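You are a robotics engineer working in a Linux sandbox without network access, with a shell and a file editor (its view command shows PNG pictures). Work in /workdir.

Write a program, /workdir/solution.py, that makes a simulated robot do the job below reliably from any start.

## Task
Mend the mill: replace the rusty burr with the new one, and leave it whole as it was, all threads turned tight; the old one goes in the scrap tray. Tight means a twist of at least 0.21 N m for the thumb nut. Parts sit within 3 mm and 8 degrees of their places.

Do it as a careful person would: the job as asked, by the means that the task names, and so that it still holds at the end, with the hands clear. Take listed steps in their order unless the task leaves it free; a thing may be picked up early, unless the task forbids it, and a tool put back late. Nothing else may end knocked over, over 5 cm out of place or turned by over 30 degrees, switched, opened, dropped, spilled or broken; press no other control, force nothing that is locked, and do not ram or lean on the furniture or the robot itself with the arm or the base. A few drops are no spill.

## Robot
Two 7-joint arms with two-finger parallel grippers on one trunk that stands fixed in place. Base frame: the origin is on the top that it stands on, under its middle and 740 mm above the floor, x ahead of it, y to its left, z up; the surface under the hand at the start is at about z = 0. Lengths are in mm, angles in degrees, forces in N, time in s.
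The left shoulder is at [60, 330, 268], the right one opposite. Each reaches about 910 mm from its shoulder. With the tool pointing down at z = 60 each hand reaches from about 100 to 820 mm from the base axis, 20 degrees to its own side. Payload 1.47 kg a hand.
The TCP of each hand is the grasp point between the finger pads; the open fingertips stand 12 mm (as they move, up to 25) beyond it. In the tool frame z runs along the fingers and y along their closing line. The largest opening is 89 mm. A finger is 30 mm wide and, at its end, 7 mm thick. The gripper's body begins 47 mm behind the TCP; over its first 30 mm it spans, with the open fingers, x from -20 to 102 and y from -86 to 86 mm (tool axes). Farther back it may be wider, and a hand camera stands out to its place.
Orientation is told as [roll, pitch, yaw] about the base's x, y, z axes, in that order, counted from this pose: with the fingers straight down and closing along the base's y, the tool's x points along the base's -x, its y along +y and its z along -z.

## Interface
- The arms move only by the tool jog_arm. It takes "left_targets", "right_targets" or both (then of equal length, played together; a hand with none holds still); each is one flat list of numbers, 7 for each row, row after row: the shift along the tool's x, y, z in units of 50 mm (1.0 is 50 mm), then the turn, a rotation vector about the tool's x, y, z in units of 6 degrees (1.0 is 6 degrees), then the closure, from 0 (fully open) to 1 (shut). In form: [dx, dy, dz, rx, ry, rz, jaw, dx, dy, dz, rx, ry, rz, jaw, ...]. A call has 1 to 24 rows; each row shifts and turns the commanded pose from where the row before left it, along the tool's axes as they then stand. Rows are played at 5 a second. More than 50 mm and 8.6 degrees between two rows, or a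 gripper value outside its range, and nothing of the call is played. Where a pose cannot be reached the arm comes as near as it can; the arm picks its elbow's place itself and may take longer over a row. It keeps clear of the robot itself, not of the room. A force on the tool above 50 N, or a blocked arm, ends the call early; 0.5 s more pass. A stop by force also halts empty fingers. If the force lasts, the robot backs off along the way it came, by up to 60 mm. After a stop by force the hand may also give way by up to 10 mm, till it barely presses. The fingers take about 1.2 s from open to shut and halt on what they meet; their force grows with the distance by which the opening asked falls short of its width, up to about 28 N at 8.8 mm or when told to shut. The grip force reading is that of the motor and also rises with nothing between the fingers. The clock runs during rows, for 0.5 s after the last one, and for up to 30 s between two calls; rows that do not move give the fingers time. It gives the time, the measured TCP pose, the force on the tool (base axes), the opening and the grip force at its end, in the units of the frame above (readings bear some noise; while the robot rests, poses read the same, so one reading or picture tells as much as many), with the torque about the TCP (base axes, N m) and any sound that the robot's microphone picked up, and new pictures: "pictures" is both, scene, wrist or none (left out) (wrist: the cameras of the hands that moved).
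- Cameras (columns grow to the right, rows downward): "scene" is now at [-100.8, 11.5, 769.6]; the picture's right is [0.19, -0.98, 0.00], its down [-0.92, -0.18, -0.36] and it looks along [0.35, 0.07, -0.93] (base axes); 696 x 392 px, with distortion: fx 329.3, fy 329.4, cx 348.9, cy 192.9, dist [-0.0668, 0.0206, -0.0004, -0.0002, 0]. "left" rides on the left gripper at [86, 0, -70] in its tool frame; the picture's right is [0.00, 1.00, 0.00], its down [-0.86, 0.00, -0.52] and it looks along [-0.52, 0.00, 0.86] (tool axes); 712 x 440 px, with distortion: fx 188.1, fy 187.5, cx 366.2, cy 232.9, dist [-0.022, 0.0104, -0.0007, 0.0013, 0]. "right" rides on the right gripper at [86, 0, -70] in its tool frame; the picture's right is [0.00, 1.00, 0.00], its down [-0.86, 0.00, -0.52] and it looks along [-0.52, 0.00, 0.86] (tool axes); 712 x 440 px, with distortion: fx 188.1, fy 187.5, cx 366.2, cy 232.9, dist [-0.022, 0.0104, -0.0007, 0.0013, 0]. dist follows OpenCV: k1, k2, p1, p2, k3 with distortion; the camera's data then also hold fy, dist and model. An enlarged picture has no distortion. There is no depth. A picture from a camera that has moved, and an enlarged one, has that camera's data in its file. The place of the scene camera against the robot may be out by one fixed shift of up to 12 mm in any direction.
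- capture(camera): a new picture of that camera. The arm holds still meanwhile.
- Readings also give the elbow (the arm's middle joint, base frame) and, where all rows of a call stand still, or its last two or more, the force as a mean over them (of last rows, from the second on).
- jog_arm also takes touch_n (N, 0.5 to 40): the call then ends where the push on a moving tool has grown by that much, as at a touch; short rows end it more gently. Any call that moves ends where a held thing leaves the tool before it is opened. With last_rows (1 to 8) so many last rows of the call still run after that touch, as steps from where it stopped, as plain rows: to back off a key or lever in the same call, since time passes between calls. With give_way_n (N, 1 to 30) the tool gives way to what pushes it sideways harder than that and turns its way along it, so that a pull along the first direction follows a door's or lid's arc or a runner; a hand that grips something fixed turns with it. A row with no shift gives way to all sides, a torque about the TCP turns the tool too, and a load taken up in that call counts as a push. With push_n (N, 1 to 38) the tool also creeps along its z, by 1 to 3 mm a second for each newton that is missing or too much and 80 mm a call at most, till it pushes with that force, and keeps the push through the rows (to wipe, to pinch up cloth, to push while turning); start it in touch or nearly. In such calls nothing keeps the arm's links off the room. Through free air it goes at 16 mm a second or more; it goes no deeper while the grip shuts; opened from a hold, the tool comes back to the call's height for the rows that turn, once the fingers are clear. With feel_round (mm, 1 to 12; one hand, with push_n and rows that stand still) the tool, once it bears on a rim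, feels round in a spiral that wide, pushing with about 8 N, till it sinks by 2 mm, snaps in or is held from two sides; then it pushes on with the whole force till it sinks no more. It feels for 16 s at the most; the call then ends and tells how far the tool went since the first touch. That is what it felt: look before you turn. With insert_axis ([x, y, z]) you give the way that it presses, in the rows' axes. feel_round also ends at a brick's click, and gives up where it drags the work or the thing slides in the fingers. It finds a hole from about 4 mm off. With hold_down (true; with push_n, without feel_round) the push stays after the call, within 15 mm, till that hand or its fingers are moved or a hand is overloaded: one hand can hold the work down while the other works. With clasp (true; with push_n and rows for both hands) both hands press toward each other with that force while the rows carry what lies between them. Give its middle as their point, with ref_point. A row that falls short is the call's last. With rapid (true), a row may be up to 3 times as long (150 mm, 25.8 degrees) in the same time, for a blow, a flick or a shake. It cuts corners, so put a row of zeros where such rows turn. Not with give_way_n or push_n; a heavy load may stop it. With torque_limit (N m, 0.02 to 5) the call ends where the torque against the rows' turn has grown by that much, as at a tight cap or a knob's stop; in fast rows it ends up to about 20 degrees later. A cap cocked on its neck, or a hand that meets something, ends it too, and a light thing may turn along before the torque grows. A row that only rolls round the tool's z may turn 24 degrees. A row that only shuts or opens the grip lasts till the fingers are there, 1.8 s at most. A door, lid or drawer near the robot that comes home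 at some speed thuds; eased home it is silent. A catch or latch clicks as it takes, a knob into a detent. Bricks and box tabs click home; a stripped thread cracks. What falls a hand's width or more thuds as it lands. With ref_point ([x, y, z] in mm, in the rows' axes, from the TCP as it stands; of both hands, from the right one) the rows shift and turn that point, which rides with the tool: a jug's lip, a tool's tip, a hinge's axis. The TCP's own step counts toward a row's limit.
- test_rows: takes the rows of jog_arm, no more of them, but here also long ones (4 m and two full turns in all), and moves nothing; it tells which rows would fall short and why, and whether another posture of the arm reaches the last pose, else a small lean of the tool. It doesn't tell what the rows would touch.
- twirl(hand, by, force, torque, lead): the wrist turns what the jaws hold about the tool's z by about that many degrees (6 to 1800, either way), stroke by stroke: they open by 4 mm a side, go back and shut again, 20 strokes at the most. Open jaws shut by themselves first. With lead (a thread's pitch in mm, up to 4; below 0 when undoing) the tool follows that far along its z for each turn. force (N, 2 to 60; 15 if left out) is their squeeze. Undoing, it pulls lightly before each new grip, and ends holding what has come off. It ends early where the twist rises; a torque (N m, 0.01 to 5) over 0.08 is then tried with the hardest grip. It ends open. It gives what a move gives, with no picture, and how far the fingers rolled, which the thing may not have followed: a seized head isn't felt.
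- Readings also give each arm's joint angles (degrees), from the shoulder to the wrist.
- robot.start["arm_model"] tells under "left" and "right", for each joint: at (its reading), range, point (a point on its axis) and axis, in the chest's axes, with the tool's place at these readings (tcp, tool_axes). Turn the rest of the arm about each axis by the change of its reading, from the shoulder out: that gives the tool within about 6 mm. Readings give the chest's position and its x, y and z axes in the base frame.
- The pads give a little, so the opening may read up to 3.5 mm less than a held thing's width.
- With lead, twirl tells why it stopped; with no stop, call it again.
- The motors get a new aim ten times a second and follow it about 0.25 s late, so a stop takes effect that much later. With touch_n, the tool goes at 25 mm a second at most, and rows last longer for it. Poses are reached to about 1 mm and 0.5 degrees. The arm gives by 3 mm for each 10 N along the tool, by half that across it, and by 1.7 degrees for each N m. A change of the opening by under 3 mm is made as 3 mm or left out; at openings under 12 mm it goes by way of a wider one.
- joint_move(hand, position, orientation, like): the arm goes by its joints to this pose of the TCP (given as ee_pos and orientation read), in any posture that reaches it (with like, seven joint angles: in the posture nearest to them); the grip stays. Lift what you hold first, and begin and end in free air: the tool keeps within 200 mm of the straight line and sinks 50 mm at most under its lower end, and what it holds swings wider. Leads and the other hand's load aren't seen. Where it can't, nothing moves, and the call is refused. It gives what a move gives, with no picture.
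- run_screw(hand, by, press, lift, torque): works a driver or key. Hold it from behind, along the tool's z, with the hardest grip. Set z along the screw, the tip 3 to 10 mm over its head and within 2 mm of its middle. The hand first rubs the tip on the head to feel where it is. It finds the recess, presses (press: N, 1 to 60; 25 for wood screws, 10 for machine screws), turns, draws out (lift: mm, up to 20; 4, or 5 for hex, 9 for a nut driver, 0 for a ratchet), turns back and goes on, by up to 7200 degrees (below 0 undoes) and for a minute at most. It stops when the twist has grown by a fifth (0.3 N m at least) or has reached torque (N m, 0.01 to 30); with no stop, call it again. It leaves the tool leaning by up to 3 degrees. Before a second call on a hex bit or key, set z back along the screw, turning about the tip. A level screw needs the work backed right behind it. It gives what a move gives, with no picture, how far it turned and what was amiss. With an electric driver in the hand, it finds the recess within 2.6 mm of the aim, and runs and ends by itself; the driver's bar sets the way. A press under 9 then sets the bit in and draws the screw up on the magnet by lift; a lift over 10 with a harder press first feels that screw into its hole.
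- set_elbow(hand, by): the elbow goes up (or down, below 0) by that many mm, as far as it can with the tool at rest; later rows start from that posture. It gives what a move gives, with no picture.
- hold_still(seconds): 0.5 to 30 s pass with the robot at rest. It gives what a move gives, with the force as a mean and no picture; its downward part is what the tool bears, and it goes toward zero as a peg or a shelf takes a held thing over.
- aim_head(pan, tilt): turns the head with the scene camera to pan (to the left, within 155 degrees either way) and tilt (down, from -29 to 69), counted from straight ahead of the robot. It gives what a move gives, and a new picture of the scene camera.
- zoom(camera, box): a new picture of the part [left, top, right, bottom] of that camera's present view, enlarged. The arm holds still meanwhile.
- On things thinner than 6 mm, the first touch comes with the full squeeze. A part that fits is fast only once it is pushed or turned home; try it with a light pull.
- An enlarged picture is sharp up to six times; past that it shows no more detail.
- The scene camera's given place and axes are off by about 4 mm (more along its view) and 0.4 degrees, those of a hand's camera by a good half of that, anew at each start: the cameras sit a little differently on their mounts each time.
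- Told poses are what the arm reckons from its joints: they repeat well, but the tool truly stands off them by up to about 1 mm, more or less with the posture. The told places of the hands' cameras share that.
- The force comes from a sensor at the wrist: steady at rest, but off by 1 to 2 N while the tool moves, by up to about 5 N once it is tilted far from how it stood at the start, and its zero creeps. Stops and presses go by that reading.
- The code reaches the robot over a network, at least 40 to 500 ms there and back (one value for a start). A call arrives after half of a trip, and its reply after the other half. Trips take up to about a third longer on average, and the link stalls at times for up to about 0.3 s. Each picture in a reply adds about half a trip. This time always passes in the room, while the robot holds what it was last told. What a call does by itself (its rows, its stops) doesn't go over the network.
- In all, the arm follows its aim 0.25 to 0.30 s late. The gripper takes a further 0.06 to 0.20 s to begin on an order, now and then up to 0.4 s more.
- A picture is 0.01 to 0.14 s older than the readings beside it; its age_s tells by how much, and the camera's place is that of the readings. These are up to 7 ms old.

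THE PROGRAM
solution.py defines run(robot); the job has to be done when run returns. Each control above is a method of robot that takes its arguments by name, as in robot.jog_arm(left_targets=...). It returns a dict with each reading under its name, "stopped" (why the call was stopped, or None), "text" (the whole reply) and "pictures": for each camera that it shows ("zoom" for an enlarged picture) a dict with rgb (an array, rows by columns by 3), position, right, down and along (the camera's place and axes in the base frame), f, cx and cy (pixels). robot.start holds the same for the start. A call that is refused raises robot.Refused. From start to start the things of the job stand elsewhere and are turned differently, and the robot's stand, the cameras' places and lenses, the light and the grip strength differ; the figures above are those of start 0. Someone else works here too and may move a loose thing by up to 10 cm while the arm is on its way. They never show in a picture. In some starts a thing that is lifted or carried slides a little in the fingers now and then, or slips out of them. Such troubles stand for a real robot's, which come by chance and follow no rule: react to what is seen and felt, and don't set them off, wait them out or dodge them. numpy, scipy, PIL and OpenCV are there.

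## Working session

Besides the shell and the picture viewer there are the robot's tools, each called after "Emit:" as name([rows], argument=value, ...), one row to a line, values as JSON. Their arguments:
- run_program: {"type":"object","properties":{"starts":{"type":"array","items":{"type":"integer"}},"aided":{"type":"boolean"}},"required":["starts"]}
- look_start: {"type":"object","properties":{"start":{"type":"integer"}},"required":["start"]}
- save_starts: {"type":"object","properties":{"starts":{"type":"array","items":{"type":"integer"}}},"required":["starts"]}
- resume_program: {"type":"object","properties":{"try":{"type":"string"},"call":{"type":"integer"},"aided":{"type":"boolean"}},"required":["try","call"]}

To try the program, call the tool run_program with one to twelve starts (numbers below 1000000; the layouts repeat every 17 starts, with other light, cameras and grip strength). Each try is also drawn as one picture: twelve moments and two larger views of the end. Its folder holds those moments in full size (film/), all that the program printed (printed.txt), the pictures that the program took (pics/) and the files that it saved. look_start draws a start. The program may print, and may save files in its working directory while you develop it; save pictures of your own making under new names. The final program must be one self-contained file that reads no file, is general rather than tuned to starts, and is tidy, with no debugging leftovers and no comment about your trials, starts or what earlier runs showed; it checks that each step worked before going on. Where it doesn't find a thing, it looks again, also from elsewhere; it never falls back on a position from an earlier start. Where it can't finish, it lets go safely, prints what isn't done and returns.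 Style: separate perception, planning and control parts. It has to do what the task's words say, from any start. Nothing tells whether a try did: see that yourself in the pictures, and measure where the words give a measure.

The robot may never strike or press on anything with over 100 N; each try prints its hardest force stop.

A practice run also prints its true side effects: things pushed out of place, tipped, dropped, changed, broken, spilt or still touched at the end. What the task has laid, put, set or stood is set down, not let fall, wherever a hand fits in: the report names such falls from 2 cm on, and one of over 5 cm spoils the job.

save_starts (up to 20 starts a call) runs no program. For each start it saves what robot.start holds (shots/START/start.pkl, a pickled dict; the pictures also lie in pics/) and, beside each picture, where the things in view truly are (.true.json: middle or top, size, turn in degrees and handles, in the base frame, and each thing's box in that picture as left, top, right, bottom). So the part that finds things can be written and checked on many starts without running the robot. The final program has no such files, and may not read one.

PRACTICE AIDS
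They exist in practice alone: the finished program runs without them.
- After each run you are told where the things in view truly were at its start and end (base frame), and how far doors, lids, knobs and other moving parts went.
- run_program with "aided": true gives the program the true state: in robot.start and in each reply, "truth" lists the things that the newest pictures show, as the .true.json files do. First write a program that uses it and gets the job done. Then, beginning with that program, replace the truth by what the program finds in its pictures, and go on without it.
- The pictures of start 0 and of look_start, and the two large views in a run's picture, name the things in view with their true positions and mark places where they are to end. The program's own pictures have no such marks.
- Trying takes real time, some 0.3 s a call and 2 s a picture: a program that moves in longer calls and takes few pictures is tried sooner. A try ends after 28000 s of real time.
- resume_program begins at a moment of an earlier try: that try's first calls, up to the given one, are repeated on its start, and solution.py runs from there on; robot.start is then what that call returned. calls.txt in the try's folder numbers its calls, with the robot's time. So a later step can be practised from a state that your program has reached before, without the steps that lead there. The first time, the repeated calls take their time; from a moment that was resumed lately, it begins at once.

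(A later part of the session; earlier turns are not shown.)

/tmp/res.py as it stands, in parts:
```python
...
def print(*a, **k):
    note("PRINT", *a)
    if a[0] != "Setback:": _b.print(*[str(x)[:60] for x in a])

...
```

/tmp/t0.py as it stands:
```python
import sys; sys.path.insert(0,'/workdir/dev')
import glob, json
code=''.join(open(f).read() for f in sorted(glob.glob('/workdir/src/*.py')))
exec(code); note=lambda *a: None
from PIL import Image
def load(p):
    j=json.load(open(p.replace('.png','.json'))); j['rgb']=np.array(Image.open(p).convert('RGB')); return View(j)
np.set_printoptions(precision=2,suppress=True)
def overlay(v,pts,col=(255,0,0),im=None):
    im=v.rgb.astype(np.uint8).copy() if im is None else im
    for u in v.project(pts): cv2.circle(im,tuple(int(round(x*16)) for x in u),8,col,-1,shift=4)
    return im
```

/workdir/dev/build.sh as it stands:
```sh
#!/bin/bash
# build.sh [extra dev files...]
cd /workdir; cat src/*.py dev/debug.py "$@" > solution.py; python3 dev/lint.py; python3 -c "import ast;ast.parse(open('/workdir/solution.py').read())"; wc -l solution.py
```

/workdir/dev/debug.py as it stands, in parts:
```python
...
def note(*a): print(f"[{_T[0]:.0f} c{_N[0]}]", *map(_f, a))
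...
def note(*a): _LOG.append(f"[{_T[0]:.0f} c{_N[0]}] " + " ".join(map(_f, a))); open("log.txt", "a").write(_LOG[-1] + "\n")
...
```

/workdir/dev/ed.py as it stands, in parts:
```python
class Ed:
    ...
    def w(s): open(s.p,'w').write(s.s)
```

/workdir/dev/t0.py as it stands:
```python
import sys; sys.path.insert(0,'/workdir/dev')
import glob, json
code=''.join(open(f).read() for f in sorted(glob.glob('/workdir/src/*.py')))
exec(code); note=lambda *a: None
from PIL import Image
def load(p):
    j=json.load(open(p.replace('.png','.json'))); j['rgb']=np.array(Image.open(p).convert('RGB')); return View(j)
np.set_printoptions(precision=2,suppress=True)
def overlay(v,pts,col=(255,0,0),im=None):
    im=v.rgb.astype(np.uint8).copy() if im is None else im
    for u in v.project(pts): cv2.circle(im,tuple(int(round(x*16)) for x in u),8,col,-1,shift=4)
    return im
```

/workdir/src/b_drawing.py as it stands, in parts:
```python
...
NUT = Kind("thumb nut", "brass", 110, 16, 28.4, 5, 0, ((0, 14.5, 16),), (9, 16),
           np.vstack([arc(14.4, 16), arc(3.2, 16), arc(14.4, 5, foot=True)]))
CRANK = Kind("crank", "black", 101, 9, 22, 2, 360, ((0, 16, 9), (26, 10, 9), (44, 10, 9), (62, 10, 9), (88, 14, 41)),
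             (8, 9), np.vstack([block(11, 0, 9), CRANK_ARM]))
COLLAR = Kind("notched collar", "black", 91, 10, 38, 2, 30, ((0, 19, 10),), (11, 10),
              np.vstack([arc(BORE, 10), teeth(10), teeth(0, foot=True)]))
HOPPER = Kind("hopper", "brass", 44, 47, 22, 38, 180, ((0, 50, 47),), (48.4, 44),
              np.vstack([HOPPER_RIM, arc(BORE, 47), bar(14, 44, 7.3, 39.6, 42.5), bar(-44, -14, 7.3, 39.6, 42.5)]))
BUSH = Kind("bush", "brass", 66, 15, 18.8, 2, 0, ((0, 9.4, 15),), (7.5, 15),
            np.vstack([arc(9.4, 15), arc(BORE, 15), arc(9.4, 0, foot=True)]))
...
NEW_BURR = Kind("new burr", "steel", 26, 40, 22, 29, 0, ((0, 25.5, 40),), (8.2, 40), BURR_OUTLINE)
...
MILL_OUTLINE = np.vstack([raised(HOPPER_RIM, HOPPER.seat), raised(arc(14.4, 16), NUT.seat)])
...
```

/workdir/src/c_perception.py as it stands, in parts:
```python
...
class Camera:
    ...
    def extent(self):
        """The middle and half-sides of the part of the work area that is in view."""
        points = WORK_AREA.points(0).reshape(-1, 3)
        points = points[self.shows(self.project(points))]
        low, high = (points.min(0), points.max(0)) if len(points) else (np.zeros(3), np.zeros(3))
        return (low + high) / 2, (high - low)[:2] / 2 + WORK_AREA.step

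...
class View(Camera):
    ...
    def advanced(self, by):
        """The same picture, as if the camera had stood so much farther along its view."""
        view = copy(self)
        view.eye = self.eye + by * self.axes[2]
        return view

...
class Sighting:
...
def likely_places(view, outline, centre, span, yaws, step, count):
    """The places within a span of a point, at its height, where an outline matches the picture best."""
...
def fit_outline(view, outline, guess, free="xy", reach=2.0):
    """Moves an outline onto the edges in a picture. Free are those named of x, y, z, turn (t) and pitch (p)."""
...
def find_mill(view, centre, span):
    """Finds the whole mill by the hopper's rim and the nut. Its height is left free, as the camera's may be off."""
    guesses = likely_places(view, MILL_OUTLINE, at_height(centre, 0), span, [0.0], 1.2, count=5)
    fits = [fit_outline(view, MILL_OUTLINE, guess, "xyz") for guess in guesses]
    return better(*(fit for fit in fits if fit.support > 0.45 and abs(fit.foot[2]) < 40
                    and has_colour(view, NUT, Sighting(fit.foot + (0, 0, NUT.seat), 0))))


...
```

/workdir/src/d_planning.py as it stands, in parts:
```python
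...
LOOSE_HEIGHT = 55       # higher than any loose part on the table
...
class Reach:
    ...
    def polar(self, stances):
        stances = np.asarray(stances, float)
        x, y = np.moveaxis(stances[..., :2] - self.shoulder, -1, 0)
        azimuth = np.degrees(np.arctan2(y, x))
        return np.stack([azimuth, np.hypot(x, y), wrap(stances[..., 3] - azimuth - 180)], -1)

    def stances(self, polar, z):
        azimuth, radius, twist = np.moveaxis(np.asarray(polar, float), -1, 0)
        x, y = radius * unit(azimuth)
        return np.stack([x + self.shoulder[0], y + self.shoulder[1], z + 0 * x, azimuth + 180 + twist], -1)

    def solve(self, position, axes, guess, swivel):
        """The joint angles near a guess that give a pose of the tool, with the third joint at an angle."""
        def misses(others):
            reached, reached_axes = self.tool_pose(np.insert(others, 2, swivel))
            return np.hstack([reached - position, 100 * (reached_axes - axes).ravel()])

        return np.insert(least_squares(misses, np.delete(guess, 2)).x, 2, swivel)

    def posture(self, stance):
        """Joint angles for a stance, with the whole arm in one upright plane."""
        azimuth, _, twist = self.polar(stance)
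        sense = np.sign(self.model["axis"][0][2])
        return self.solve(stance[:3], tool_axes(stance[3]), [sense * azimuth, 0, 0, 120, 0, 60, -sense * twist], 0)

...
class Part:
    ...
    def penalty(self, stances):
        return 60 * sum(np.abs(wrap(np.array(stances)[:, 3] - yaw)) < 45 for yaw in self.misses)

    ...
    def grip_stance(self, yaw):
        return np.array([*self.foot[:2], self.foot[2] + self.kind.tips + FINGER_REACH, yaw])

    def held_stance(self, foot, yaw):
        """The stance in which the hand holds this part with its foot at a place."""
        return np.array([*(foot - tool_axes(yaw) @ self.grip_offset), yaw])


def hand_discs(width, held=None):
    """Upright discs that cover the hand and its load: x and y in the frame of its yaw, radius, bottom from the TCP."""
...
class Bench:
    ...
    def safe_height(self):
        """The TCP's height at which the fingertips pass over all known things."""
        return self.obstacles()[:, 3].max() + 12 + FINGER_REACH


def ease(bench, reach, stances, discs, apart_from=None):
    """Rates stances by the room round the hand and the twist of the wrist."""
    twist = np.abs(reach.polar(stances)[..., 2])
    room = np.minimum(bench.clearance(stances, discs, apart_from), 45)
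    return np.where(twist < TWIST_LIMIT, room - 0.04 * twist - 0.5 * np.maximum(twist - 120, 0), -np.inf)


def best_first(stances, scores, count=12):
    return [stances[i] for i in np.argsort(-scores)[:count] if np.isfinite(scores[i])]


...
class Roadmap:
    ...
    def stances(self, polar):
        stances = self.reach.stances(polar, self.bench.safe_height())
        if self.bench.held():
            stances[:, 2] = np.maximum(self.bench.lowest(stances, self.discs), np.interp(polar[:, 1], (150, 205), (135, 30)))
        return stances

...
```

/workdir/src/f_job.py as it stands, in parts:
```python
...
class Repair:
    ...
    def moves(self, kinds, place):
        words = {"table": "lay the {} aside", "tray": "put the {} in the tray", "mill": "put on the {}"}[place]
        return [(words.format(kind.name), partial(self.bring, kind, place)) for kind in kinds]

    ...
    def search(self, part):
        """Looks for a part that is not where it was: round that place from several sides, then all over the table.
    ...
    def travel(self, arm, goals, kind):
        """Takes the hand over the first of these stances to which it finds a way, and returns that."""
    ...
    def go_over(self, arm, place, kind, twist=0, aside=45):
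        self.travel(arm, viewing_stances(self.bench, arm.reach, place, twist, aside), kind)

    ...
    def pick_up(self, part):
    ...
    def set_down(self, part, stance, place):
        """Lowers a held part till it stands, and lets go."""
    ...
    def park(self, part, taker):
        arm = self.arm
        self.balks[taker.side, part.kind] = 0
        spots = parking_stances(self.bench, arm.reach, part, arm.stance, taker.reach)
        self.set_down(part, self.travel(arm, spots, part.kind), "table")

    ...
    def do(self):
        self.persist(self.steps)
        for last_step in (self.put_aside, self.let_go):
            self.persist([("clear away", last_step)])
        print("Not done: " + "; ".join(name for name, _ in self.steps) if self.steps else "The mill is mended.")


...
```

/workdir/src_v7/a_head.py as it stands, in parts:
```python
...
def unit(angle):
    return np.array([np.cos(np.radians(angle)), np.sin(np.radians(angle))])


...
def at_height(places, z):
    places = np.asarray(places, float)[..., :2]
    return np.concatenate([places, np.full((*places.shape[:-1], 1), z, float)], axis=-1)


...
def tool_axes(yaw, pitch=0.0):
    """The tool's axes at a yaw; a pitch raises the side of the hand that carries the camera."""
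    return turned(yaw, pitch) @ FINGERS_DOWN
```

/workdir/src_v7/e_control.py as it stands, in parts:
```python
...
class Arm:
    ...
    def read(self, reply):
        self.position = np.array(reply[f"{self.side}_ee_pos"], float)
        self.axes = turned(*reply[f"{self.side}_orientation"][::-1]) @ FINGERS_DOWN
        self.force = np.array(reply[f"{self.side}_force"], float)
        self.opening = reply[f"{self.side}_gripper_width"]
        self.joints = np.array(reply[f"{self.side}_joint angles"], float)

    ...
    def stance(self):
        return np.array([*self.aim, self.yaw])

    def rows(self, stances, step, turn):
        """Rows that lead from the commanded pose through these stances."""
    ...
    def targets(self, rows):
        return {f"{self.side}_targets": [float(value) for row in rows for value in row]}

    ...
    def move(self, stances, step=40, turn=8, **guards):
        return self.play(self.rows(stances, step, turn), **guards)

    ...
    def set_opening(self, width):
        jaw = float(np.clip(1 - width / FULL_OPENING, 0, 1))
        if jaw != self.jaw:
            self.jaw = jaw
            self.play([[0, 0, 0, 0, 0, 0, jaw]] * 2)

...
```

View /workdir/runs/065_start171/film.png

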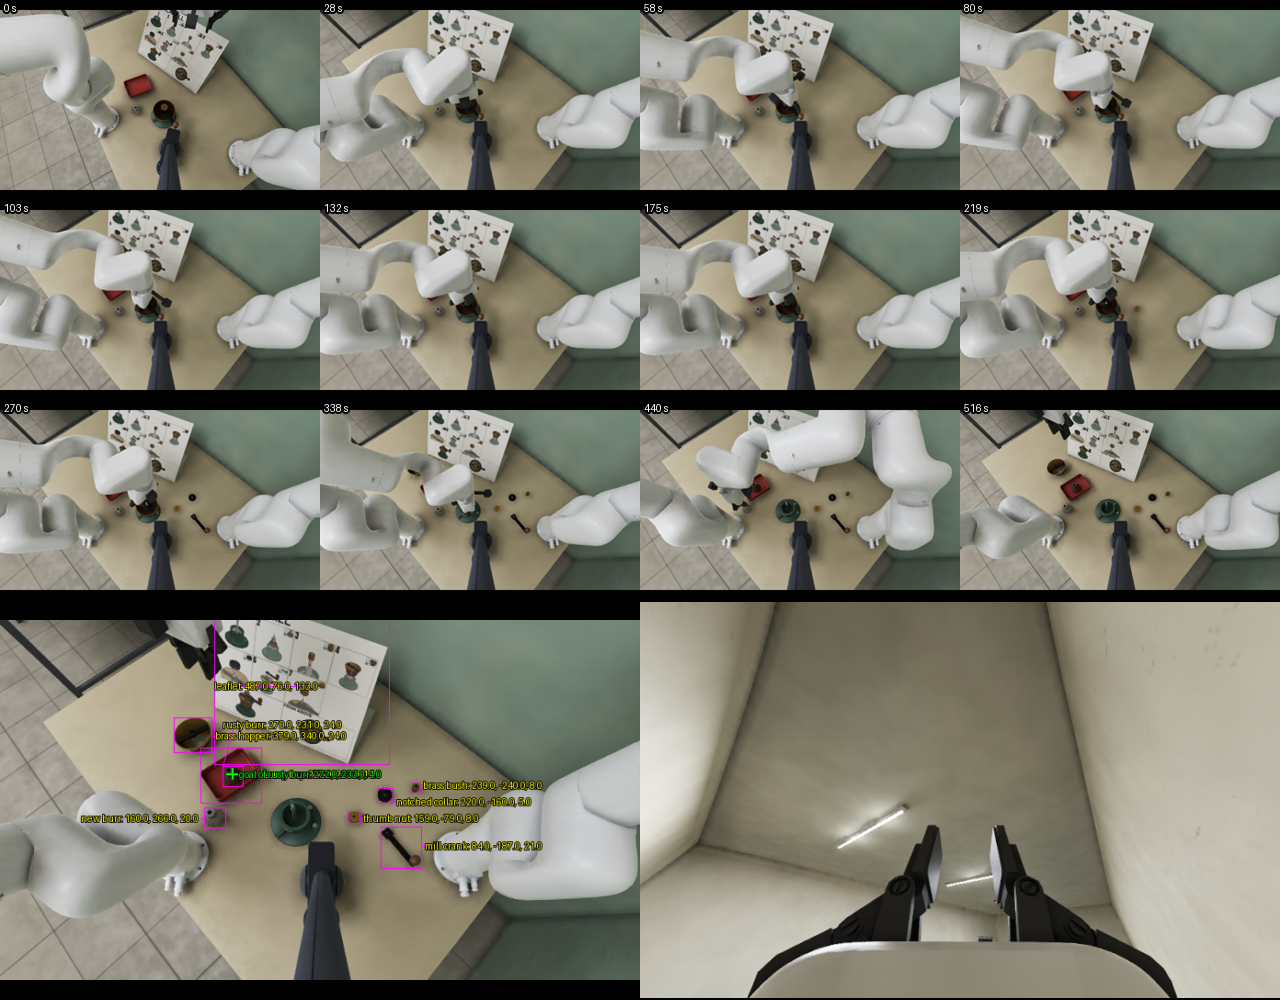

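```bash
cd /workdir; cat dev/resume.sh; cat > /tmp/go.py <<'E'
def go(job):
    arm=job.arms[0]; b=job.bench
    job.go_over(arm, np.array([60+230*np.cos(-0.55),330+230*np.sin(-0.55),0]), NEW_BURR, aside=0)
    _b.print(arm.stance, arm.joints, b.safe_height())
    for z in (30,56):
      for twist,pitch in ((0,0),(0,-12),(0,-20),(0,-28),(45,-20),(45,-28),(-45,-28),(135,20),(135,30)):
        row=[]
        for r in (90,105,120,135,150,165):
            g=np.array([*arm.reach.stances([-32,r,twist],z),pitch])
            f=tool_axes(*g[3:])[:,2]
            def back(h): return np.array([*(g[:3]+(h-z)*f/f[2]),*g[3:]])
            o=arm.reach.stances([-32,210,twist],160)
            t=job.robot._r.test_rows(**arm.targets(arm.rows([o,back(z+55),back(z+25),g],np.inf,170)))["text"]
            import re
            m=re.search(r"row (\d+): ([^;]*); short by ([\d.]+)",t)
            row.append("ok" if "fall short" not in t else (f"{m.group(1)}:{m.group(2).split()[-1][:5]}:{float(m.group(3)):.0f}" if m else t[:60]))
        _b.print(z,twist,pitch,row)
E
dev/resume.sh runs/065_start171/state_223.pkl /tmp/go.py | tail -1
```

```text
#!/bin/bash
# resume.sh runs/X/state_N.pkl [extra.py defining go(job)]
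cd /workdir; python3 - "$@" <<'P'
import sys,base64,zlib
b=base64.b85encode(zlib.compress(open(sys.argv[1],'rb').read())).decode()
x=open(sys.argv[2]).read() if len(sys.argv)>2 else 'def go(job): job.do()\n'
open('/tmp/res.py','w').write(f"import base64,zlib\n_B={b!r}\n{x}\ndef run(robot): go(restored(robot, zlib.decompress(base64.b85decode(_B))))\n")
P
dev/build.sh /tmp/res.py
2083 solution.py
```

Emit:
resume_program(try="065_start171", call=223, aided=true)

```text
start 171: the program ran to its end; ended at 372 s after 111 calls; force stops 0; side effects: none; picture: runs/066_start171/film.png
truly, at the start (base frame, mm): new burr middle [146.0, 200.0, 20.0], turned -38.0 degrees; brass hopper middle [150.0, 62.0, 68.0], turned -135.0 degrees; notched collar middle [150.0, 62.0, 96.0], turned -135.0 degrees; mill crank middle [118.0, 30.0, 121.0], turned -135.0 degrees; thumb nut middle [150.0, 62.0, 118.0], turned -135.0 degrees; rusty burr middle [150.0, 62.0, 46.0], turned -135.0 degrees; scrap tray top [272.0, 233.0, 4.0], turned 127.0 degrees; leaflet middle [487.0, 76.0, 133.0], turned -116.0 degrees
truly, at the end (base frame, mm): new burr middle [146.0, 200.0, 20.0], turned -38.0 degrees; brass bush middle [239.0, -240.0, 8.0], turned -134.0 degrees; brass hopper middle [379.0, 340.0, 24.0], turned -58.0 degrees; notched collar middle [220.0, -159.0, 5.0], turned -162.0 degrees; mill crank middle [83.0, -188.0, 21.0], turned -143.0 degrees; thumb nut middle [159.0, -80.0, 8.0], turned -152.0 degrees; rusty burr middle [270.0, 232.0, 24.0], turned -62.0 degrees; scrap tray top [272.0, 233.0, 4.0], turned 127.0 degrees; scrap tray middle [272.0, 233.0, 13.0], turned 127.0 degrees; leaflet middle [487.0, 76.0, 133.0], turned -116.0 degrees
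[255.99 210.04 159.95 163.51] [ 37.3 -48.4  -5.9 166.7  -5.1  61.9  19.4] 160.0
30 0 0 ['2:shoul:48', '2:shoul:36', '2:shoul:25', '2:shoul:13', '3:shoul:29', '4:shoul:26']
30 0 -12 ['3:body:23', '4:shoul:18', 'ok', 'ok', 'ok', 'ok']
30 0 -20 ['3:body:15', 'ok', 'ok', 'ok', 'ok', 'ok']
30 0 -28 ['3:body:7', 'ok', 'ok', 'ok', 'ok', 'ok']
30 45 -20 ['2:body:14', '3:body:19', 'ok', 'ok', 'ok', 'ok']
30 45 -28 ['2:body:7', '3:body:9', 'ok', 'ok', 'ok', 'ok']
30 -45 -28 ['3:body:33', '4:body:29', 'ok', 'ok', 'ok', 'ok']
30 135 20 ['2:body:22', '3:body:20', '4:shoul:10', 'ok', 'ok', 'ok']
30 135 30 ['3:body:37', '4:body:28', 'ok', 'ok', 'ok', 'ok']
56 0 0 ['2:body:41', '2:body:22', '2:shoul:8', '3:shoul:22', '4:shoul:26', 'ok']
56 0 -12 ['2:body:6', 'ok', 'ok', 'ok', 'ok', 'ok']
56 0 -20 ['3:body:15', 'ok', 'ok', 'ok', 'ok', 'ok']
56 0 -28 ['3:body:7', '4:body:4', 'ok', 'ok', 'ok', 'ok']
56 45 -20 ['3:body:33', '3:body:16', 'ok', 'ok', 'ok', 'ok']
56 45 -28 ['3:body:31', '3:body:9', 'ok', 'ok', 'ok', 'ok']
56 -45 -28 ['3:body:28', '4:body:28', 'ok', 'ok', 'ok', 'ok']
56 135 20 ['2:body:18', '3:body:9', 'ok', 'ok', 'ok', 'ok']
56 135 30 ['3:body:30', '3:body:4', 'ok', 'ok', 'ok', 'ok']
```

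```bash
cd /workdir; cat runs/$(ls runs | tail -1)/printed.txt
```

```text
[255.99 210.04 159.95 163.51] [ 37.3 -48.4  -5.9 166.7  -5.1  61.9  19.4] 160.0
30 0 0 ['2:shoul:48', '2:shoul:36', '2:shoul:25', '2:shoul:13', '3:shoul:29', '4:shoul:26']
30 0 -12 ['3:body:23', '4:shoul:18', 'ok', 'ok', 'ok', 'ok']
30 0 -20 ['3:body:15', 'ok', 'ok', 'ok', 'ok', 'ok']
30 0 -28 ['3:body:7', 'ok', 'ok', 'ok', 'ok', 'ok']
30 45 -20 ['2:body:14', '3:body:19', 'ok', 'ok', 'ok', 'ok']
30 45 -28 ['2:body:7', '3:body:9', 'ok', 'ok', 'ok', 'ok']
30 -45 -28 ['3:body:33', '4:body:29', 'ok', 'ok', 'ok', 'ok']
30 135 20 ['2:body:22', '3:body:20', '4:shoul:10', 'ok', 'ok', 'ok']
30 135 30 ['3:body:37', '4:body:28', 'ok', 'ok', 'ok', 'ok']
56 0 0 ['2:body:41', '2:body:22', '2:shoul:8', '3:shoul:22', '4:shoul:26', 'ok']
56 0 -12 ['2:body:6', 'ok', 'ok', 'ok', 'ok', 'ok']
56 0 -20 ['3:body:15', 'ok', 'ok', 'ok', 'ok', 'ok']
56 0 -28 ['3:body:7', '4:body:4', 'ok', 'ok', 'ok', 'ok']
56 45 -20 ['3:body:33', '3:body:16', 'ok', 'ok', 'ok', 'ok']
56 45 -28 ['3:body:31', '3:body:9', 'ok', 'ok', 'ok', 'ok']
56 -45 -28 ['3:body:28', '4:body:28', 'ok', 'ok', 'ok', 'ok']
56 135 20 ['2:body:18', '3:body:9', 'ok', 'ok', 'ok', 'ok']
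56 135 30 ['3:body:30', '3:body:4', 'ok', 'ok', 'ok', 'ok']
```

```bash
cd /workdir; cp -r src src_v7b; cat > /tmp/e.py <<'E'
from ed import Ed
Ed('c_perception.py').r('''    """Finds the whole mill by the hopper's rim and the nut. Its height is left free, as the camera's may be off."""
    guesses = likely_places(view, MILL_OUTLINE, at_height(centre, 0), span, [0.0], 1.2, count=5)
    fits = [fit_outline(view, MILL_OUTLINE, guess, "xyz") for guess in guesses]
''','''    """Finds the whole mill by the hopper's rim and the nut. Its distance is left free, as the camera's place may be off."""
    fits = []
    for guess in likely_places(view, MILL_OUTLINE, at_height(centre, 0), span, [0.0], 1.2, count=3):
        ray = guess.foot + (0, 0, COLLAR.seat) - view.eye
        fits += [fit_outline(view, MILL_OUTLINE, Sighting(guess.foot + share * ray, 0), "xyz") for share in (-0.05, 0, 0.05)]
''').w()
Ed('d_planning.py').r('''CHART_DOUBT = 20 ''','''NEAREST = 170           # to its shoulder that a hand gets down to the table, unless it leans
LEAN = 16
CHART_DOUBT = 20 ''').r('''        return self.solve(stance[:3], tool_axes(stance[3]), [sense''','''        return self.solve(stance[:3], tool_axes(*stance[3:]), [sense''').r('''self.posture(stance[:4])[3]''','''self.posture(stance)[3]''').r('''    def margin(self, places, nearest=170, farthest=705):''','''    def leaned(self, stance):
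        """A stance for a grip on the table. Too near to the shoulder, the hand leans outwards about its fingertips."""
        _, radius, twist = self.polar(stance)
        if radius > NEAREST or np.any(stance[4:]):
            return stance
        pitch = LEAN * np.sign(abs(twist) - 90)
        return np.array([*(stance[:2] + 0.3 * pitch * unit(stance[3])), stance[2] + 2, stance[3], pitch])

    def margin(self, places, nearest=NEAREST, farthest=705):''').r('''        scores[0] += 25 * (part.kind is not NEW_BURR)
    else:
''','''        scores[0] += 25 * (part.kind is not NEW_BURR)
        return [reach.leaned(stance) for stance in best_first(stances, scores - part.penalty(stances))]
''').r('''        scores = ease(bench, reach, stances + (0, 0, LOOSE_HEIGHT, 0), hand_discs(part.kind.width), part)
    return best_first(stances, scores - part.penalty(stances))''','''    scores = ease(bench, reach, stances + (0, 0, LOOSE_HEIGHT, 0), hand_discs(part.kind.width), part)
    return best_first(stances, scores - part.penalty(stances))''').r('''    scores[0] += 50 * (scores[0] > 0)
    return best_first(stances, scores - part.penalty(stances))''','''    scores[0] += 50 * (scores[0] > 0)
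    return [reach.leaned(stance) for stance in best_first(stances, scores - part.penalty(stances))]''').r('''        """A path to a stance over a goal; None if it would be tighter anywhere than at its ends."""''','''        """A path to a stance over a goal, or as near as the lattice goes; None if it is tighter anywhere than at its ends."""''').r('''        first, last = self.reach.polar([self.start, goal[:4]])
        corners = np.array([first, *self.polar[nodes[1:-1]], last])
''','''        corners = np.array([self.reach.polar(self.start), *self.polar[nodes[1:-1]], self.reach.polar(goal)])
        corners[corners[:, 1] < self.FIRST[1] - 1, 1] = NEAREST
''').r('''np.array([*goal[:2], self.bench.safe_height(), goal[3]])]''','''self.reach.stances(polar[-1], self.bench.safe_height())]''').w()
Ed('f_job.py').r('''        centre = at_height(self.arm.position, part.foot[2])
''','''        centre = at_height(self.arm.position + 18 * self.arm.axes[:, 2], part.foot[2])
''').r('''arm.move([*stance[:2], clear, stance[3]], touch_n''','''arm.move([*stance[:2], clear, *stance[3:]], touch_n''').r('''        part.place, part.askew, part.misses = "hand", part.place == "spindle", []
''','''        part.place, part.askew, part.misses = "hand", part.place == "spindle" or arm.axes[2, 2] > -0.99, []
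''').w()
E
cd dev; PYTHONPATH=. python3 /tmp/e.py; cd ..; cat > /tmp/t.py <<'E'
exec(open('/workdir/dev/t0.py').read())
import time
v=load('/workdir/runs/065_start178/pics/021_zoom.png')
for adv in (-20,-16,-12,-8,-4,0,4):
    t=time.time(); f=find_mill(v.advanced(-adv), np.array([144.64,64.96,8]),50); print(adv,f and (f.foot,round(f.support,2)), round(time.time()-t,2))
v=load('/workdir/runs/065_start178/pics/009_zoom.png'); print(find_mill(v,*v.extent()))
v=load('/workdir/runs/065_start178/pics/010_zoom.png'); print(find_mill(v,*v.extent()))
E
python3 /tmp/t.py; dev/resume.sh runs/065_start171/state_223.pkl | tail -1
```

```text
-20 (array([139.6 ,  61.96,  -9.73]), 0.93) 0.22
-16 (array([141.67,  62.05,  -6.31]), 0.93) 0.21
-12 (array([143.74,  62.15,  -2.89]), 0.93) 0.21
-8 (array([145.81,  62.24,   0.53]), 0.93) 0.21
-4 (array([147.89,  62.34,   3.95]), 0.92) 0.22
0 (array([149.96,  62.43,   7.37]), 0.92) 0.32
4 (array([152.03,  62.53,  10.79]), 0.92) 0.21
Sighting(foot=array([144.63,  64.95,   8.01]), yaw=np.float64(0.0), pitch=np.float64(0.0), support=0.9633333333333334, lie=None)
Sighting(foot=array([144.27,  64.91,   8.92]), yaw=np.float64(0.0), pitch=np.float64(0.0), support=0.7133333333333334, lie=None)
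2079 solution.py
```

Emit:
resume_program(try="065_start171", call=223, aided=true)

```text
start 171: the program ran to its end; ended at 855 s after 305 calls; force stops 0; side effects: none; picture: runs/067_start171/film.png
truly, at the start (base frame, mm): new burr middle [146.0, 200.0, 20.0], turned -38.0 degrees; brass hopper middle [150.0, 62.0, 68.0], turned -135.0 degrees; notched collar middle [150.0, 62.0, 96.0], turned -135.0 degrees; mill crank middle [118.0, 30.0, 121.0], turned -135.0 degrees; thumb nut middle [150.0, 62.0, 118.0], turned -135.0 degrees; rusty burr middle [150.0, 62.0, 46.0], turned -135.0 degrees; scrap tray top [272.0, 233.0, 4.0], turned 127.0 degrees; leaflet middle [487.0, 76.0, 133.0], turned -116.0 degrees
truly, at the end (base frame, mm): new burr middle [150.0, 62.0, 46.0], turned -144.0 degrees; brass bush middle [150.0, 62.0, 74.0], turned -140.0 degrees; brass hopper middle [150.0, 62.0, 68.0], turned -135.0 degrees; notched collar middle [150.0, 62.0, 96.0], turned -135.0 degrees; mill crank middle [118.0, 31.0, 121.0], turned -136.0 degrees; thumb nut middle [150.0, 62.0, 118.0], turned -83.0 degrees; rusty burr middle [270.0, 232.0, 24.0], turned -62.0 degrees; scrap tray top [272.0, 233.0, 4.0], turned 127.0 degrees; leaflet middle [487.0, 76.0, 133.0], turned -116.0 degrees; scrap tray middle [272.0, 233.0, 13.0], turned 127.0 degrees
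Setback: the fingers are not round the new burr
The mill is mended.
```

```bash
cd /workdir; grep -v "test:" runs/$(ls runs | tail -1)/log.txt | head -24 | cut -c1-170
```

```text
[376 c233] way new burr False 15 25.52 [ 80.  16.   3. 107.  -1.  56. 113.]
[377 c235] spot new burr ([149.82 201.05   0.  ] [18.16 -0.95  0.  ] 0.00 0.81 None)
[379 c237] way new burr False 2 49.15 [ 78.  17.   2. 107.  -0.  56. 111.]
[386 c241] between new burr ([-0.5   0.05  0.  ] 0.00 0.99)
[389 c244] between new burr ([-0.06 -2.46 -0.  ] 0.00 0.94)
[389 c244] lift new burr [ 0.41 -2.79 53.79] 150.00
[394 c246] way new burr True 11 24.16 [ 56.  13.   9. 127.  -3.  41.  32.]
[397 c248] set down new burr [261.26  97.48  53.79 215.06] True 0.21
[415 c257] way new burr False 14 15.08 [ 24. -31.  24. 155.  15.  55.  71.]
[418 c260] spot new burr ([259.61  95.26   0.  ] [-0.44 -4.94  0.  ] 0.00 0.93 None)
[419 c262] way new burr False 2 21.82 [ 49. -27.   0. 155.   0.  53.  84.]
[426 c266] between new burr None
[426 c266] PRINT Setback: the fingers are not round the new burr
[438 c272] way new burr False 20 13.00 [ 84. -32. -34. 153. -21.  56. -49.]
[442 c276] spot new burr ([296.6   39.16   0.  ] [ 36.98 -56.1    0.  ] 0.00 0.98 None)
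[446 c278] way new burr False 11 -15.94 [  63.  -13.  -12.  142.   -3.   50. -122.]
[448 c281] spot new burr ([296.62  39.39   0.  ] [0.02 0.23 0.  ] 0.00 1.00 None)
[450 c283] way new burr False 2 -15.94 [  50.  -13.    1.  142.    0.   51. -124.]
[457 c287] between new burr ([-0.26  0.34  0.  ] 295.40 0.95)
[460 c290] between new burr ([-0.02 -0.12 -0.  ] 295.40 0.84)
[460 c290] lift new burr [-0.2   0.12 53.9 ] -60.00
[470 c293] way new burr True 21 -15.94 [ 28. -46.  40. 154.  29.  68.  61.]
[474 c296] over new burr [0.06 0.04]
[482 c298] seat new burr [ 67. -21.   5. 165.   3.  36.  84.] [ 0.16 -0.76  0.4 ] [ 0.   0.2 -1.4]
```

```bash
cd /workdir; cat > dev/h_strand.py <<'E'
# resume hook: each part is first put close to the worker's shoulder (STRAND: kind -> azimuth, radius)
def strand(job, kind):
    az, r = STRAND[kind]
    part, arm = job.bench.parts[kind], job.worker
    while part.place != "hand" or job.arm is not arm:
        job.pick_up(part) if part.place != "hand" else job.park(part, arm)
    st = arm.reach.stances([az, 215, 0], 0)
    stance = job.travel(arm, [part.held_stance(at_height(st, 0), st[3])], kind)
    job.set_down(part, stance, "table")
    g = part.grip_stance(arm.yaw); g = np.array([*(g[:2] - 4.8 * unit(g[3])), g[2] + 2, g[3], -16])
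    arm.move(g, step=5); arm.set_opening(0)
    s = (r - 215) * unit(az)
    arm.move(g + (0, 0, 3, 0, 0)); arm.move(g + (*s, 3, 0, 0), step=10, touch_n=6); arm.move(g + (*s, -1, 0, 0), step=2, touch_n=3)
    arm.set_opening(kind.width + 14)
    arm.move(g + (*s, 55, 0, 0), step=10); arm.move(arm.reach.stances([az, 220, 0], 160))
    part.foot = part.foot + (*s, 0)
    note("STRANDED", kind.name, part.foot, part.yaw)
def go(job):
    steps = []
    for kind in (NEW_BURR, BUSH, HOPPER, COLLAR, CRANK, NUT):
        if kind in STRAND: steps.append(("strand", partial(strand, job, kind)))
        steps += job.moves((kind,), "mill")
    job.steps = steps
    job.do()
E
(echo "STRAND = {NEW_BURR:(-5,115), BUSH:(15,110), HOPPER:(0,135), COLLAR:(15,120), CRANK:(0,135), NUT:(-10,110)}"; cat dev/h_strand.py) > /tmp/go.py; dev/resume.sh runs/065_start171/state_223.pkl /tmp/go.py | tail -1
```

```text
2103 solution.py
```

Emit:
resume_program(try="065_start171", call=223, aided=true)

```text
start 171: the program ran to its end; ended at 544 s after 120 calls; force stops 0; side effects: none; picture: runs/068_start171/film.png
truly, at the start (base frame, mm): new burr middle [146.0, 200.0, 20.0], turned -38.0 degrees; brass hopper middle [150.0, 62.0, 68.0], turned -135.0 degrees; notched collar middle [150.0, 62.0, 96.0], turned -135.0 degrees; mill crank middle [118.0, 30.0, 121.0], turned -135.0 degrees; thumb nut middle [150.0, 62.0, 118.0], turned -135.0 degrees; rusty burr middle [150.0, 62.0, 46.0], turned -135.0 degrees; scrap tray top [272.0, 233.0, 4.0], turned 127.0 degrees; leaflet middle [487.0, 76.0, 133.0], turned -116.0 degrees
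truly, at the end (base frame, mm): new burr middle [399.0, 480.0, 20.0], turned -141.0 degrees; brass bush middle [239.0, -240.0, 8.0], turned -134.0 degrees; brass hopper middle [379.0, 340.0, 24.0], turned -58.0 degrees; notched collar middle [220.0, -159.0, 5.0], turned -162.0 degrees; mill crank middle [83.0, -188.0, 21.0], turned -143.0 degrees; thumb nut middle [159.0, -80.0, 8.0], turned -152.0 degrees; rusty burr middle [270.0, 231.0, 24.0], turned -62.0 degrees; scrap tray top [273.0, 233.0, 4.0], turned 127.0 degrees
Setback: the fingers are not round the new burr
Setback: the new burr did not come to stand
Setback: the new burr did not come to stand
Setback: the new burr did not come to stand
Setback: the new burr did not come to stand
Setback: the new burr did not come to stand
Setback: the new burr did not come to stand
Setback: the new burr did not come to stand
Setback: the new burr did not come to stand
Setback: the new burr did not come to stand
Setback: the new burr did not come to stand
Setback: the new burr did not come to stand
Not done: strand; put on the new burr; strand; put on the bush; strand; put on the hopper; strand; put on the
```

```bash
cd /workdir; grep "STRANDED\|Setback\|== next\|set down\|between\|lift" runs/$(ls runs | tail -1)/log.txt | cut -c1-130 | head -90
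```

```text
[384 c241] between new burr ([-0.34  0.03 -0.  ] 0.00 0.96)
[387 c244] between new burr ([ 0.01 -2.25 -0.01] 0.00 0.94)
[387 c244] lift new burr [-0.33 -2.86 53.89] 150.00
[395 c248] set down new burr [261.91  97.85  53.89 215.06] True 0.41
[423 c266] between new burr None
[423 c266] PRINT Setback: the fingers are not round the new burr
[454 c287] between new burr ([-0.01  0.1   0.  ] 295.20 0.98)
[457 c290] between new burr ([-0.09 -0.1   0.  ] 295.20 0.94)
[457 c290] lift new burr [-0.2  0.2 54.2] -60.00
[468 c294] set down new burr [274.4  311.34  54.2  175.  ] True 26.10
[468 c294] PRINT Setback: the new burr did not come to stand
[474 c298] set down new burr [274.4  311.34  54.2  175.  ] True 25.80
[474 c298] PRINT Setback: the new burr did not come to stand
[480 c302] set down new burr [274.4  311.34  54.2  175.  ] True 25.90
[480 c302] PRINT Setback: the new burr did not come to stand
[486 c306] set down new burr [274.4  311.34  54.2  175.  ] True 25.70
[486 c306] PRINT Setback: the new burr did not come to stand
[492 c310] set down new burr [274.4  311.34  54.2  175.  ] True 25.80
[492 c310] PRINT Setback: the new burr did not come to stand
[499 c314] set down new burr [274.4  311.34  54.2  175.  ] True 25.80
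[499 c314] PRINT Setback: the new burr did not come to stand
[505 c318] set down new burr [274.4  311.34  54.2  175.  ] True 25.80
[505 c318] PRINT Setback: the new burr did not come to stand
[511 c322] set down new burr [274.4  311.34  54.2  175.  ] True 25.70
[511 c322] PRINT Setback: the new burr did not come to stand
[518 c326] set down new burr [274.4  311.34  54.2  175.  ] True 25.60
[518 c326] PRINT Setback: the new burr did not come to stand
[524 c330] set down new burr [274.4  311.34  54.2  175.  ] True 25.60
[524 c330] PRINT Setback: the new burr did not come to stand
[530 c334] set down new burr [274.4  311.34  54.2  175.  ] True 25.60
[530 c334] PRINT Setback: the new burr did not come to stand
[538 c338] set down new burr [400.1  480.26  54.2  203.82] True -0.50
[540 c339] == next: strand
[544 c343] == next: strand
```

```bash
cd /workdir; (echo "STRAND = {NEW_BURR:(22,115), BUSH:(22,110), HOPPER:(22,135), COLLAR:(22,120), CRANK:(22,135), NUT:(22,110)}"; cat dev/h_strand.py) > /tmp/go.py; dev/resume.sh runs/065_start171/state_223.pkl /tmp/go.py | tail -1
```

```text
2103 solution.py
```

Emit:
resume_program(try="065_start171", call=223, aided=true)

```text
start 171: the program ran to its end; ended at 1333 s after 674 calls; force stops 0; side effects: none; picture: runs/069_start171/film.png
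truly, at the start (base frame, mm): new burr middle [146.0, 200.0, 20.0], turned -38.0 degrees; brass hopper middle [150.0, 62.0, 68.0], turned -135.0 degrees; notched collar middle [150.0, 62.0, 96.0], turned -135.0 degrees; mill crank middle [118.0, 30.0, 121.0], turned -135.0 degrees; thumb nut middle [150.0, 62.0, 118.0], turned -135.0 degrees; rusty burr middle [150.0, 62.0, 46.0], turned -135.0 degrees; scrap tray top [272.0, 233.0, 4.0], turned 127.0 degrees; leaflet middle [487.0, 76.0, 133.0], turned -116.0 degrees
truly, at the end (base frame, mm): new burr middle [150.0, 62.0, 46.0], turned -128.0 degrees; brass hopper middle [150.0, 62.0, 68.0], turned -135.0 degrees; notched collar middle [150.0, 62.0, 96.0], turned -136.0 degrees; mill crank middle [116.0, 29.0, 117.0], turned -136.0 degrees; thumb nut middle [150.0, 62.0, 124.0], turned -41.0 degrees; rusty burr middle [270.0, 232.0, 24.0], turned -62.0 degrees; scrap tray top [272.0, 233.0, 4.0], turned 127.0 degrees; scrap tray middle [272.0, 233.0, 13.0], turned 127.0 degrees; leaflet middle [487.0, 76.0, 133.0], turned -116.0 degrees
Setback: the fingers are not round the new burr
Setback: the right hand finds no way to its place for the new burr
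Setback: the right hand finds no way to its place for the bush
Setback: the right hand finds no way to its place for the bush
Setback: the left arm fell short of its aim
Setback: the right hand finds no way to its place for the hopper
Setback: the right hand finds no way to its place for the notched collar
Setback: the left arm fell short of its aim
Setback: the right hand finds no way to its place for the crank
Setback: the right hand finds no way to its place for the thumb nut
Setback: the right hand finds no way to its place for the thumb nut
Setback: the left arm fell short of its aim
The mill is mended.
```

```bash
cd /workdir; grep "STRANDED\|Setback\|== next\|set down\|between\|lift" runs/$(ls runs | tail -1)/log.txt | cut -c1-130 | uniq -f 2 | tail -n +10 | head -90
```

```text
[471 c295] set down new burr [259.44 410.71  54.1  202.  ] True 0.10
[487 c304] STRANDED new burr [167.55 372.86   0.  ] -98.10
[487 c304] == next: put on the new burr
[496 c320] PRINT Setback: the right hand finds no way to its place for the new burr
[524 c338] between new burr ([-0.52 -0.12  0.15] 98.10 0.96)
[527 c341] between new burr ([-0.19  0.36  0.06] 98.10 0.82)
[527 c341] lift new burr [10.22  0.14 54.91] -90.00
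[540 c349] set down new burr [389.85 481.24  54.91 173.82] True 6.89
[555 c361] between new burr ([-0.14 -0.01 -0.  ] -264.10 0.98)
[558 c364] between new burr ([-0.06  0.3  -0.  ] -264.10 0.99)
[558 c364] lift new burr [-1.23  0.19 54.3 ] -60.00
[579 c373] == next: strand
[599 c386] between bush ([-0.15  0.14  0.  ] -227.20 1.00)
[602 c389] between bush ([-0.18  1.18  0.  ] -227.20 0.89)
[602 c389] lift bush [-0.23  0.17 27.1 ] -120.00
[616 c394] set down bush [259.5  410.68  27.1  202.  ] True -0.30
[632 c403] STRANDED bush [162.62 371.49   0.  ] -38.40
[632 c403] == next: put on the bush
[642 c420] PRINT Setback: the right hand finds no way to its place for the bush
[675 c449] between bush ([ 0.18 -0.17 -0.05] 38.40 0.99)
[678 c452] between bush ([-0.19 -0.13  0.05] 38.40 0.88)
[678 c452] lift bush [ 3.64  0.25 29.45] -120.00
[680 c453] PRINT Setback: the left arm fell short of its aim
[693 c462] set down bush [416.54 478.83  29.45 202.63] True 2.25
[721 c486] between bush ([-0.06  0.03 -0.  ] 37.40 1.00)
[724 c489] between bush ([ 0.01 -0.21 -0.  ] 37.40 0.85)
[724 c489] lift bush [ 0.54  0.12 27.1 ] -120.00
[748 c503] == next: strand
[770 c516] between hopper ([0.04 0.23 0.  ] -1.06 0.78)
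[773 c519] between hopper ([-0.02 -0.04 -0.  ] -0.07 0.76)
[773 c519] lift hopper [-0.26  0.18 63.  ] 1.13
[783 c523] set down hopper [259.52 410.7   63.   202.  ] True -0.10
[798 c532] STRANDED hopper [186.05 380.81   0.  ] -159.23
[798 c532] == next: put on the hopper
[808 c541] PRINT Setback: the right hand finds no way to its place for the hopper
[833 c556] between hopper ([-0.18 -0.18  0.05] -0.60 0.78)
[836 c559] between hopper ([-0.11  0.05  0.03] -0.02 0.82)
[836 c559] lift hopper [13.1   0.14 64.77] 0.62
[846 c565] set down hopper [347.05 377.98  64.77 189.48] True 6.33
[860 c577] between hopper ([-0.01 -0.11 -0.  ] -0.62 0.77)
[863 c580] between hopper ([0.03 0.09 0.  ] 0.03 0.79)
[863 c580] lift hopper [-0.45  0.13 63.2 ] 0.58
[885 c591] == next: strand
[905 c604] between notched collar ([-0.06 -0.03  0.  ] -179.99 0.84)
[908 c607] between notched collar ([0.05 0.33 0.  ] -180.04 0.88)
[908 c607] lift notched collar [ 0.39  0.18 27.9 ] -29.97
[929 c615] set down notched collar [258.91 410.46  27.9  202.  ] True -0.40
[945 c624] STRANDED notched collar [171.99 375.11   0.  ] -128.13
[945 c624] == next: put on the notched collar
[956 c641] PRINT Setback: the right hand finds no way to its place for the notched collar
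[987 c659] between notched collar ([ 0.38 -0.48 -0.11] 149.62 0.87)
[990 c662] between notched collar ([-0.11 -0.27  0.03] 150.02 0.87)
[990 c662] lift notched collar [ 3.66  0.23 28.49] -29.64
[992 c663] PRINT Setback: the left arm fell short of its aim
[1004 c671] set down notched collar [336.4  399.33  28.49 194.06] True 4.51
[1020 c683] between notched collar ([-0.06 -0.13 -0.  ] 150.02 0.81)
[1023 c686] between notched collar ([0.   0.38 0.  ] 149.93 0.86)
[1023 c686] lift notched collar [-0.35  0.17 27.8 ] -29.96
[1041 c697] == next: strand
[1062 c710] between crank ([ 0.01  0.11 -0.  ] -0.03 0.88)
[1065 c713] between crank ([-0.08  0.19 -0.  ] -0.22 0.87)
[1065 c713] lift crank [-0.37  0.13 27.2 ] 0.25
[1085 c721] set down crank [259.64 410.7   27.2  202.  ] True 0.10
[1099 c730] STRANDED crank [185.64 380.52   0.  ] -157.95
[1099 c730] == next: put on the crank
[1109 c741] PRINT Setback: the right hand finds no way to its place for the crank
[1148 c765] between crank ([ 0.01 -0.43  0.  ] 0.07 0.84)
[1151 c768] between crank ([ 0.02 -0.69  0.  ] 0.18 0.83)
[1151 c768] lift crank [ 0.24  0.09 27.1 ] -0.25
[1173 c778] == next: strand
[1194 c792] between thumb nut ([0.01 0.05 0.  ] -114.86 0.86)
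[1197 c795] between thumb nut ([0.06 0.49 0.  ] -114.86 0.79)
[1197 c795] lift thumb nut [ 0.59  0.19 30.1 ] -11.16
[1216 c802] set down thumb nut [258.72 410.39  30.1  202.  ] True -0.00
[1232 c811] STRANDED thumb nut [161.61 371.54   0.  ] -146.94
[1232 c811] == next: put on the thumb nut
[1243 c828] PRINT Setback: the right hand finds no way to its place for the thumb nut
[1276 c857] between thumb nut ([ 0.25 -0.35 -0.07] 146.94 0.89)
[1280 c860] between thumb nut ([ 0.02  0.22 -0.01] 146.94 0.79)
[1280 c860] lift thumb nut [ 5.24  0.19 31.38] -11.16
[1282 c861] PRINT Setback: the left arm fell short of its aim
[1294 c869] set down thumb nut [334.87 398.91  31.38 194.06] True 2.32
[1311 c881] between thumb nut ([-0.01 -0.    0.  ] 154.44 0.83)
[1314 c884] between thumb nut ([-0.15  0.51  0.  ] 154.44 0.78)
[1314 c884] lift thumb nut [-0.11  0.2  30.5 ] -11.16
[1330 c893] == next: end
```

```bash
cd /workdir; cat > /tmp/e.py <<'E'
from ed import Ed
Ed('d_planning.py').r("< self.FIRST[1] - 1, 1] = NEAREST\n","< self.FIRST[1] - 1, 1] = NEAREST + 15\n").w()
E
cd dev; PYTHONPATH=. python3 /tmp/e.py; cd ..; cat > /tmp/t.py <<'E'
import re,glob,numpy as np
S={}
for f in glob.glob('/workdir/runs/0[3-6]*/log.txt'):
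    for l in open(f):
        m=re.search(r"\] mill (\w+) \[.*?\] \[(.*?)\]",l)
        if m: S[f.split('_start')[1]]=list(map(float,m.group(2).split())); break
S=np.array(list(S.values())); al=S@[-.52,0,.86]; dn=S@[-.86,0,-.52]
print(len(S), al.std(), dn.std(), S[:,1].std(), np.sort(np.abs(al))[-8:].round(1))
E
python3 /tmp/t.py; grep -n "tray (" runs/065_start17[2-7]/log.txt | head -12 | cut -c1-120; grep -n "spot \(new\|rusty\)" runs/065_start17[2-7]/log.txt | cut -c1-140 | head -30
```

```text
88 2.8901046427255754 1.475154953704192 1.452546135702056 [4.9 5.8 5.9 6.  6.2 6.6 6.6 8.5]
runs/065_start172/log.txt:85:[548 c337] tray ([255.31 322.69   0.  ] 0.72)
runs/065_start172/log.txt:166:[953 c576] tray ([253.27 323.25   0.  ] 0.96)
runs/065_start173/log.txt:52:[351 c221] tray ([277.11 199.93   0.  ] 0.74)
runs/065_start173/log.txt:54:[355 c225] tray ([280.82 203.51   0.  ] 0.72)
runs/065_start173/log.txt:144:[770 c483] tray ([278.51 201.15   0.  ] 0.97)
runs/065_start174/log.txt:54:[346 c216] tray ([166.56  -4.83   0.  ] 0.70)
runs/065_start174/log.txt:56:[349 c220] tray ([166.69  -5.19   0.  ] 0.69)
runs/065_start174/log.txt:141:[728 c451] tray ([166.23  -5.38   0.  ] 0.96)
runs/065_start175/log.txt:51:[336 c217] tray ([114.9  167.32   0.  ] 0.81)
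runs/065_start175/log.txt:53:[341 c222] tray ([115.16 168.43   0.  ] 0.74)
runs/065_start175/log.txt:149:[768 c498] tray ([114.53 165.49   0.  ] 0.97)
runs/065_start176/log.txt:47:[314 c195] tray ([239.92 202.44   0.  ] 0.69)
runs/065_start172/log.txt:89:[566 c347] spot new burr ([267.38  41.01   0.  ] [-6.93  3.64  0.  ] 0.00 0.84 None)
runs/065_start172/log.txt:167:[954 c578] spot rusty burr ([260.2  318.38   4.  ] [ 0.36 -1.26  0.  ] 0.00 0.84 None)
runs/065_start173/log.txt:58:[367 c233] spot new burr ([477.58 274.86   0.  ] [-11.11  -1.61   0.  ] 0.00 1.00 None)
runs/065_start173/log.txt:145:[772 c485] spot rusty burr ([276.48 199.67   4.  ] [-0.98  0.    0.  ] 0.00 0.89 None)
runs/065_start174/log.txt:60:[362 c229] spot new burr ([202.86 128.48   0.  ] [-9.61 -3.26  0.  ] 0.00 1.00 None)
runs/065_start174/log.txt:142:[730 c453] spot rusty burr ([166.76  -5.44   4.  ] [-0.34 -0.72  0.  ] 0.00 0.97 None)
runs/065_start175/log.txt:57:[355 c232] spot new burr ([214.45 -94.78   0.  ] [9.33 6.53 0.  ] 0.00 1.00 None)
runs/065_start175/log.txt:150:[770 c500] spot rusty burr ([114.15 167.17   4.  ] [-0.51 -1.55  0.  ] 0.00 0.93 None)
runs/065_start176/log.txt:51:[326 c204] spot new burr ([163.47  -8.02   0.  ] [-2.25 -7.74  0.  ] 0.00 1.00 None)
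runs/065_start176/log.txt:133:[691 c423] spot rusty burr ([244.01 207.88   4.  ] [ 0.98 -0.22  0.  ] 0.00 0.98 None)
runs/065_start177/log.txt:51:[363 c204] spot new burr ([222.69 -22.79   0.  ] [-1.33 -3.05  0.  ] 0.00 1.00 None)
runs/065_start177/log.txt:133:[766 c427] spot rusty burr ([159.57 152.86   4.  ] [-0.18  1.25  0.  ] 0.00 0.98 None)
```

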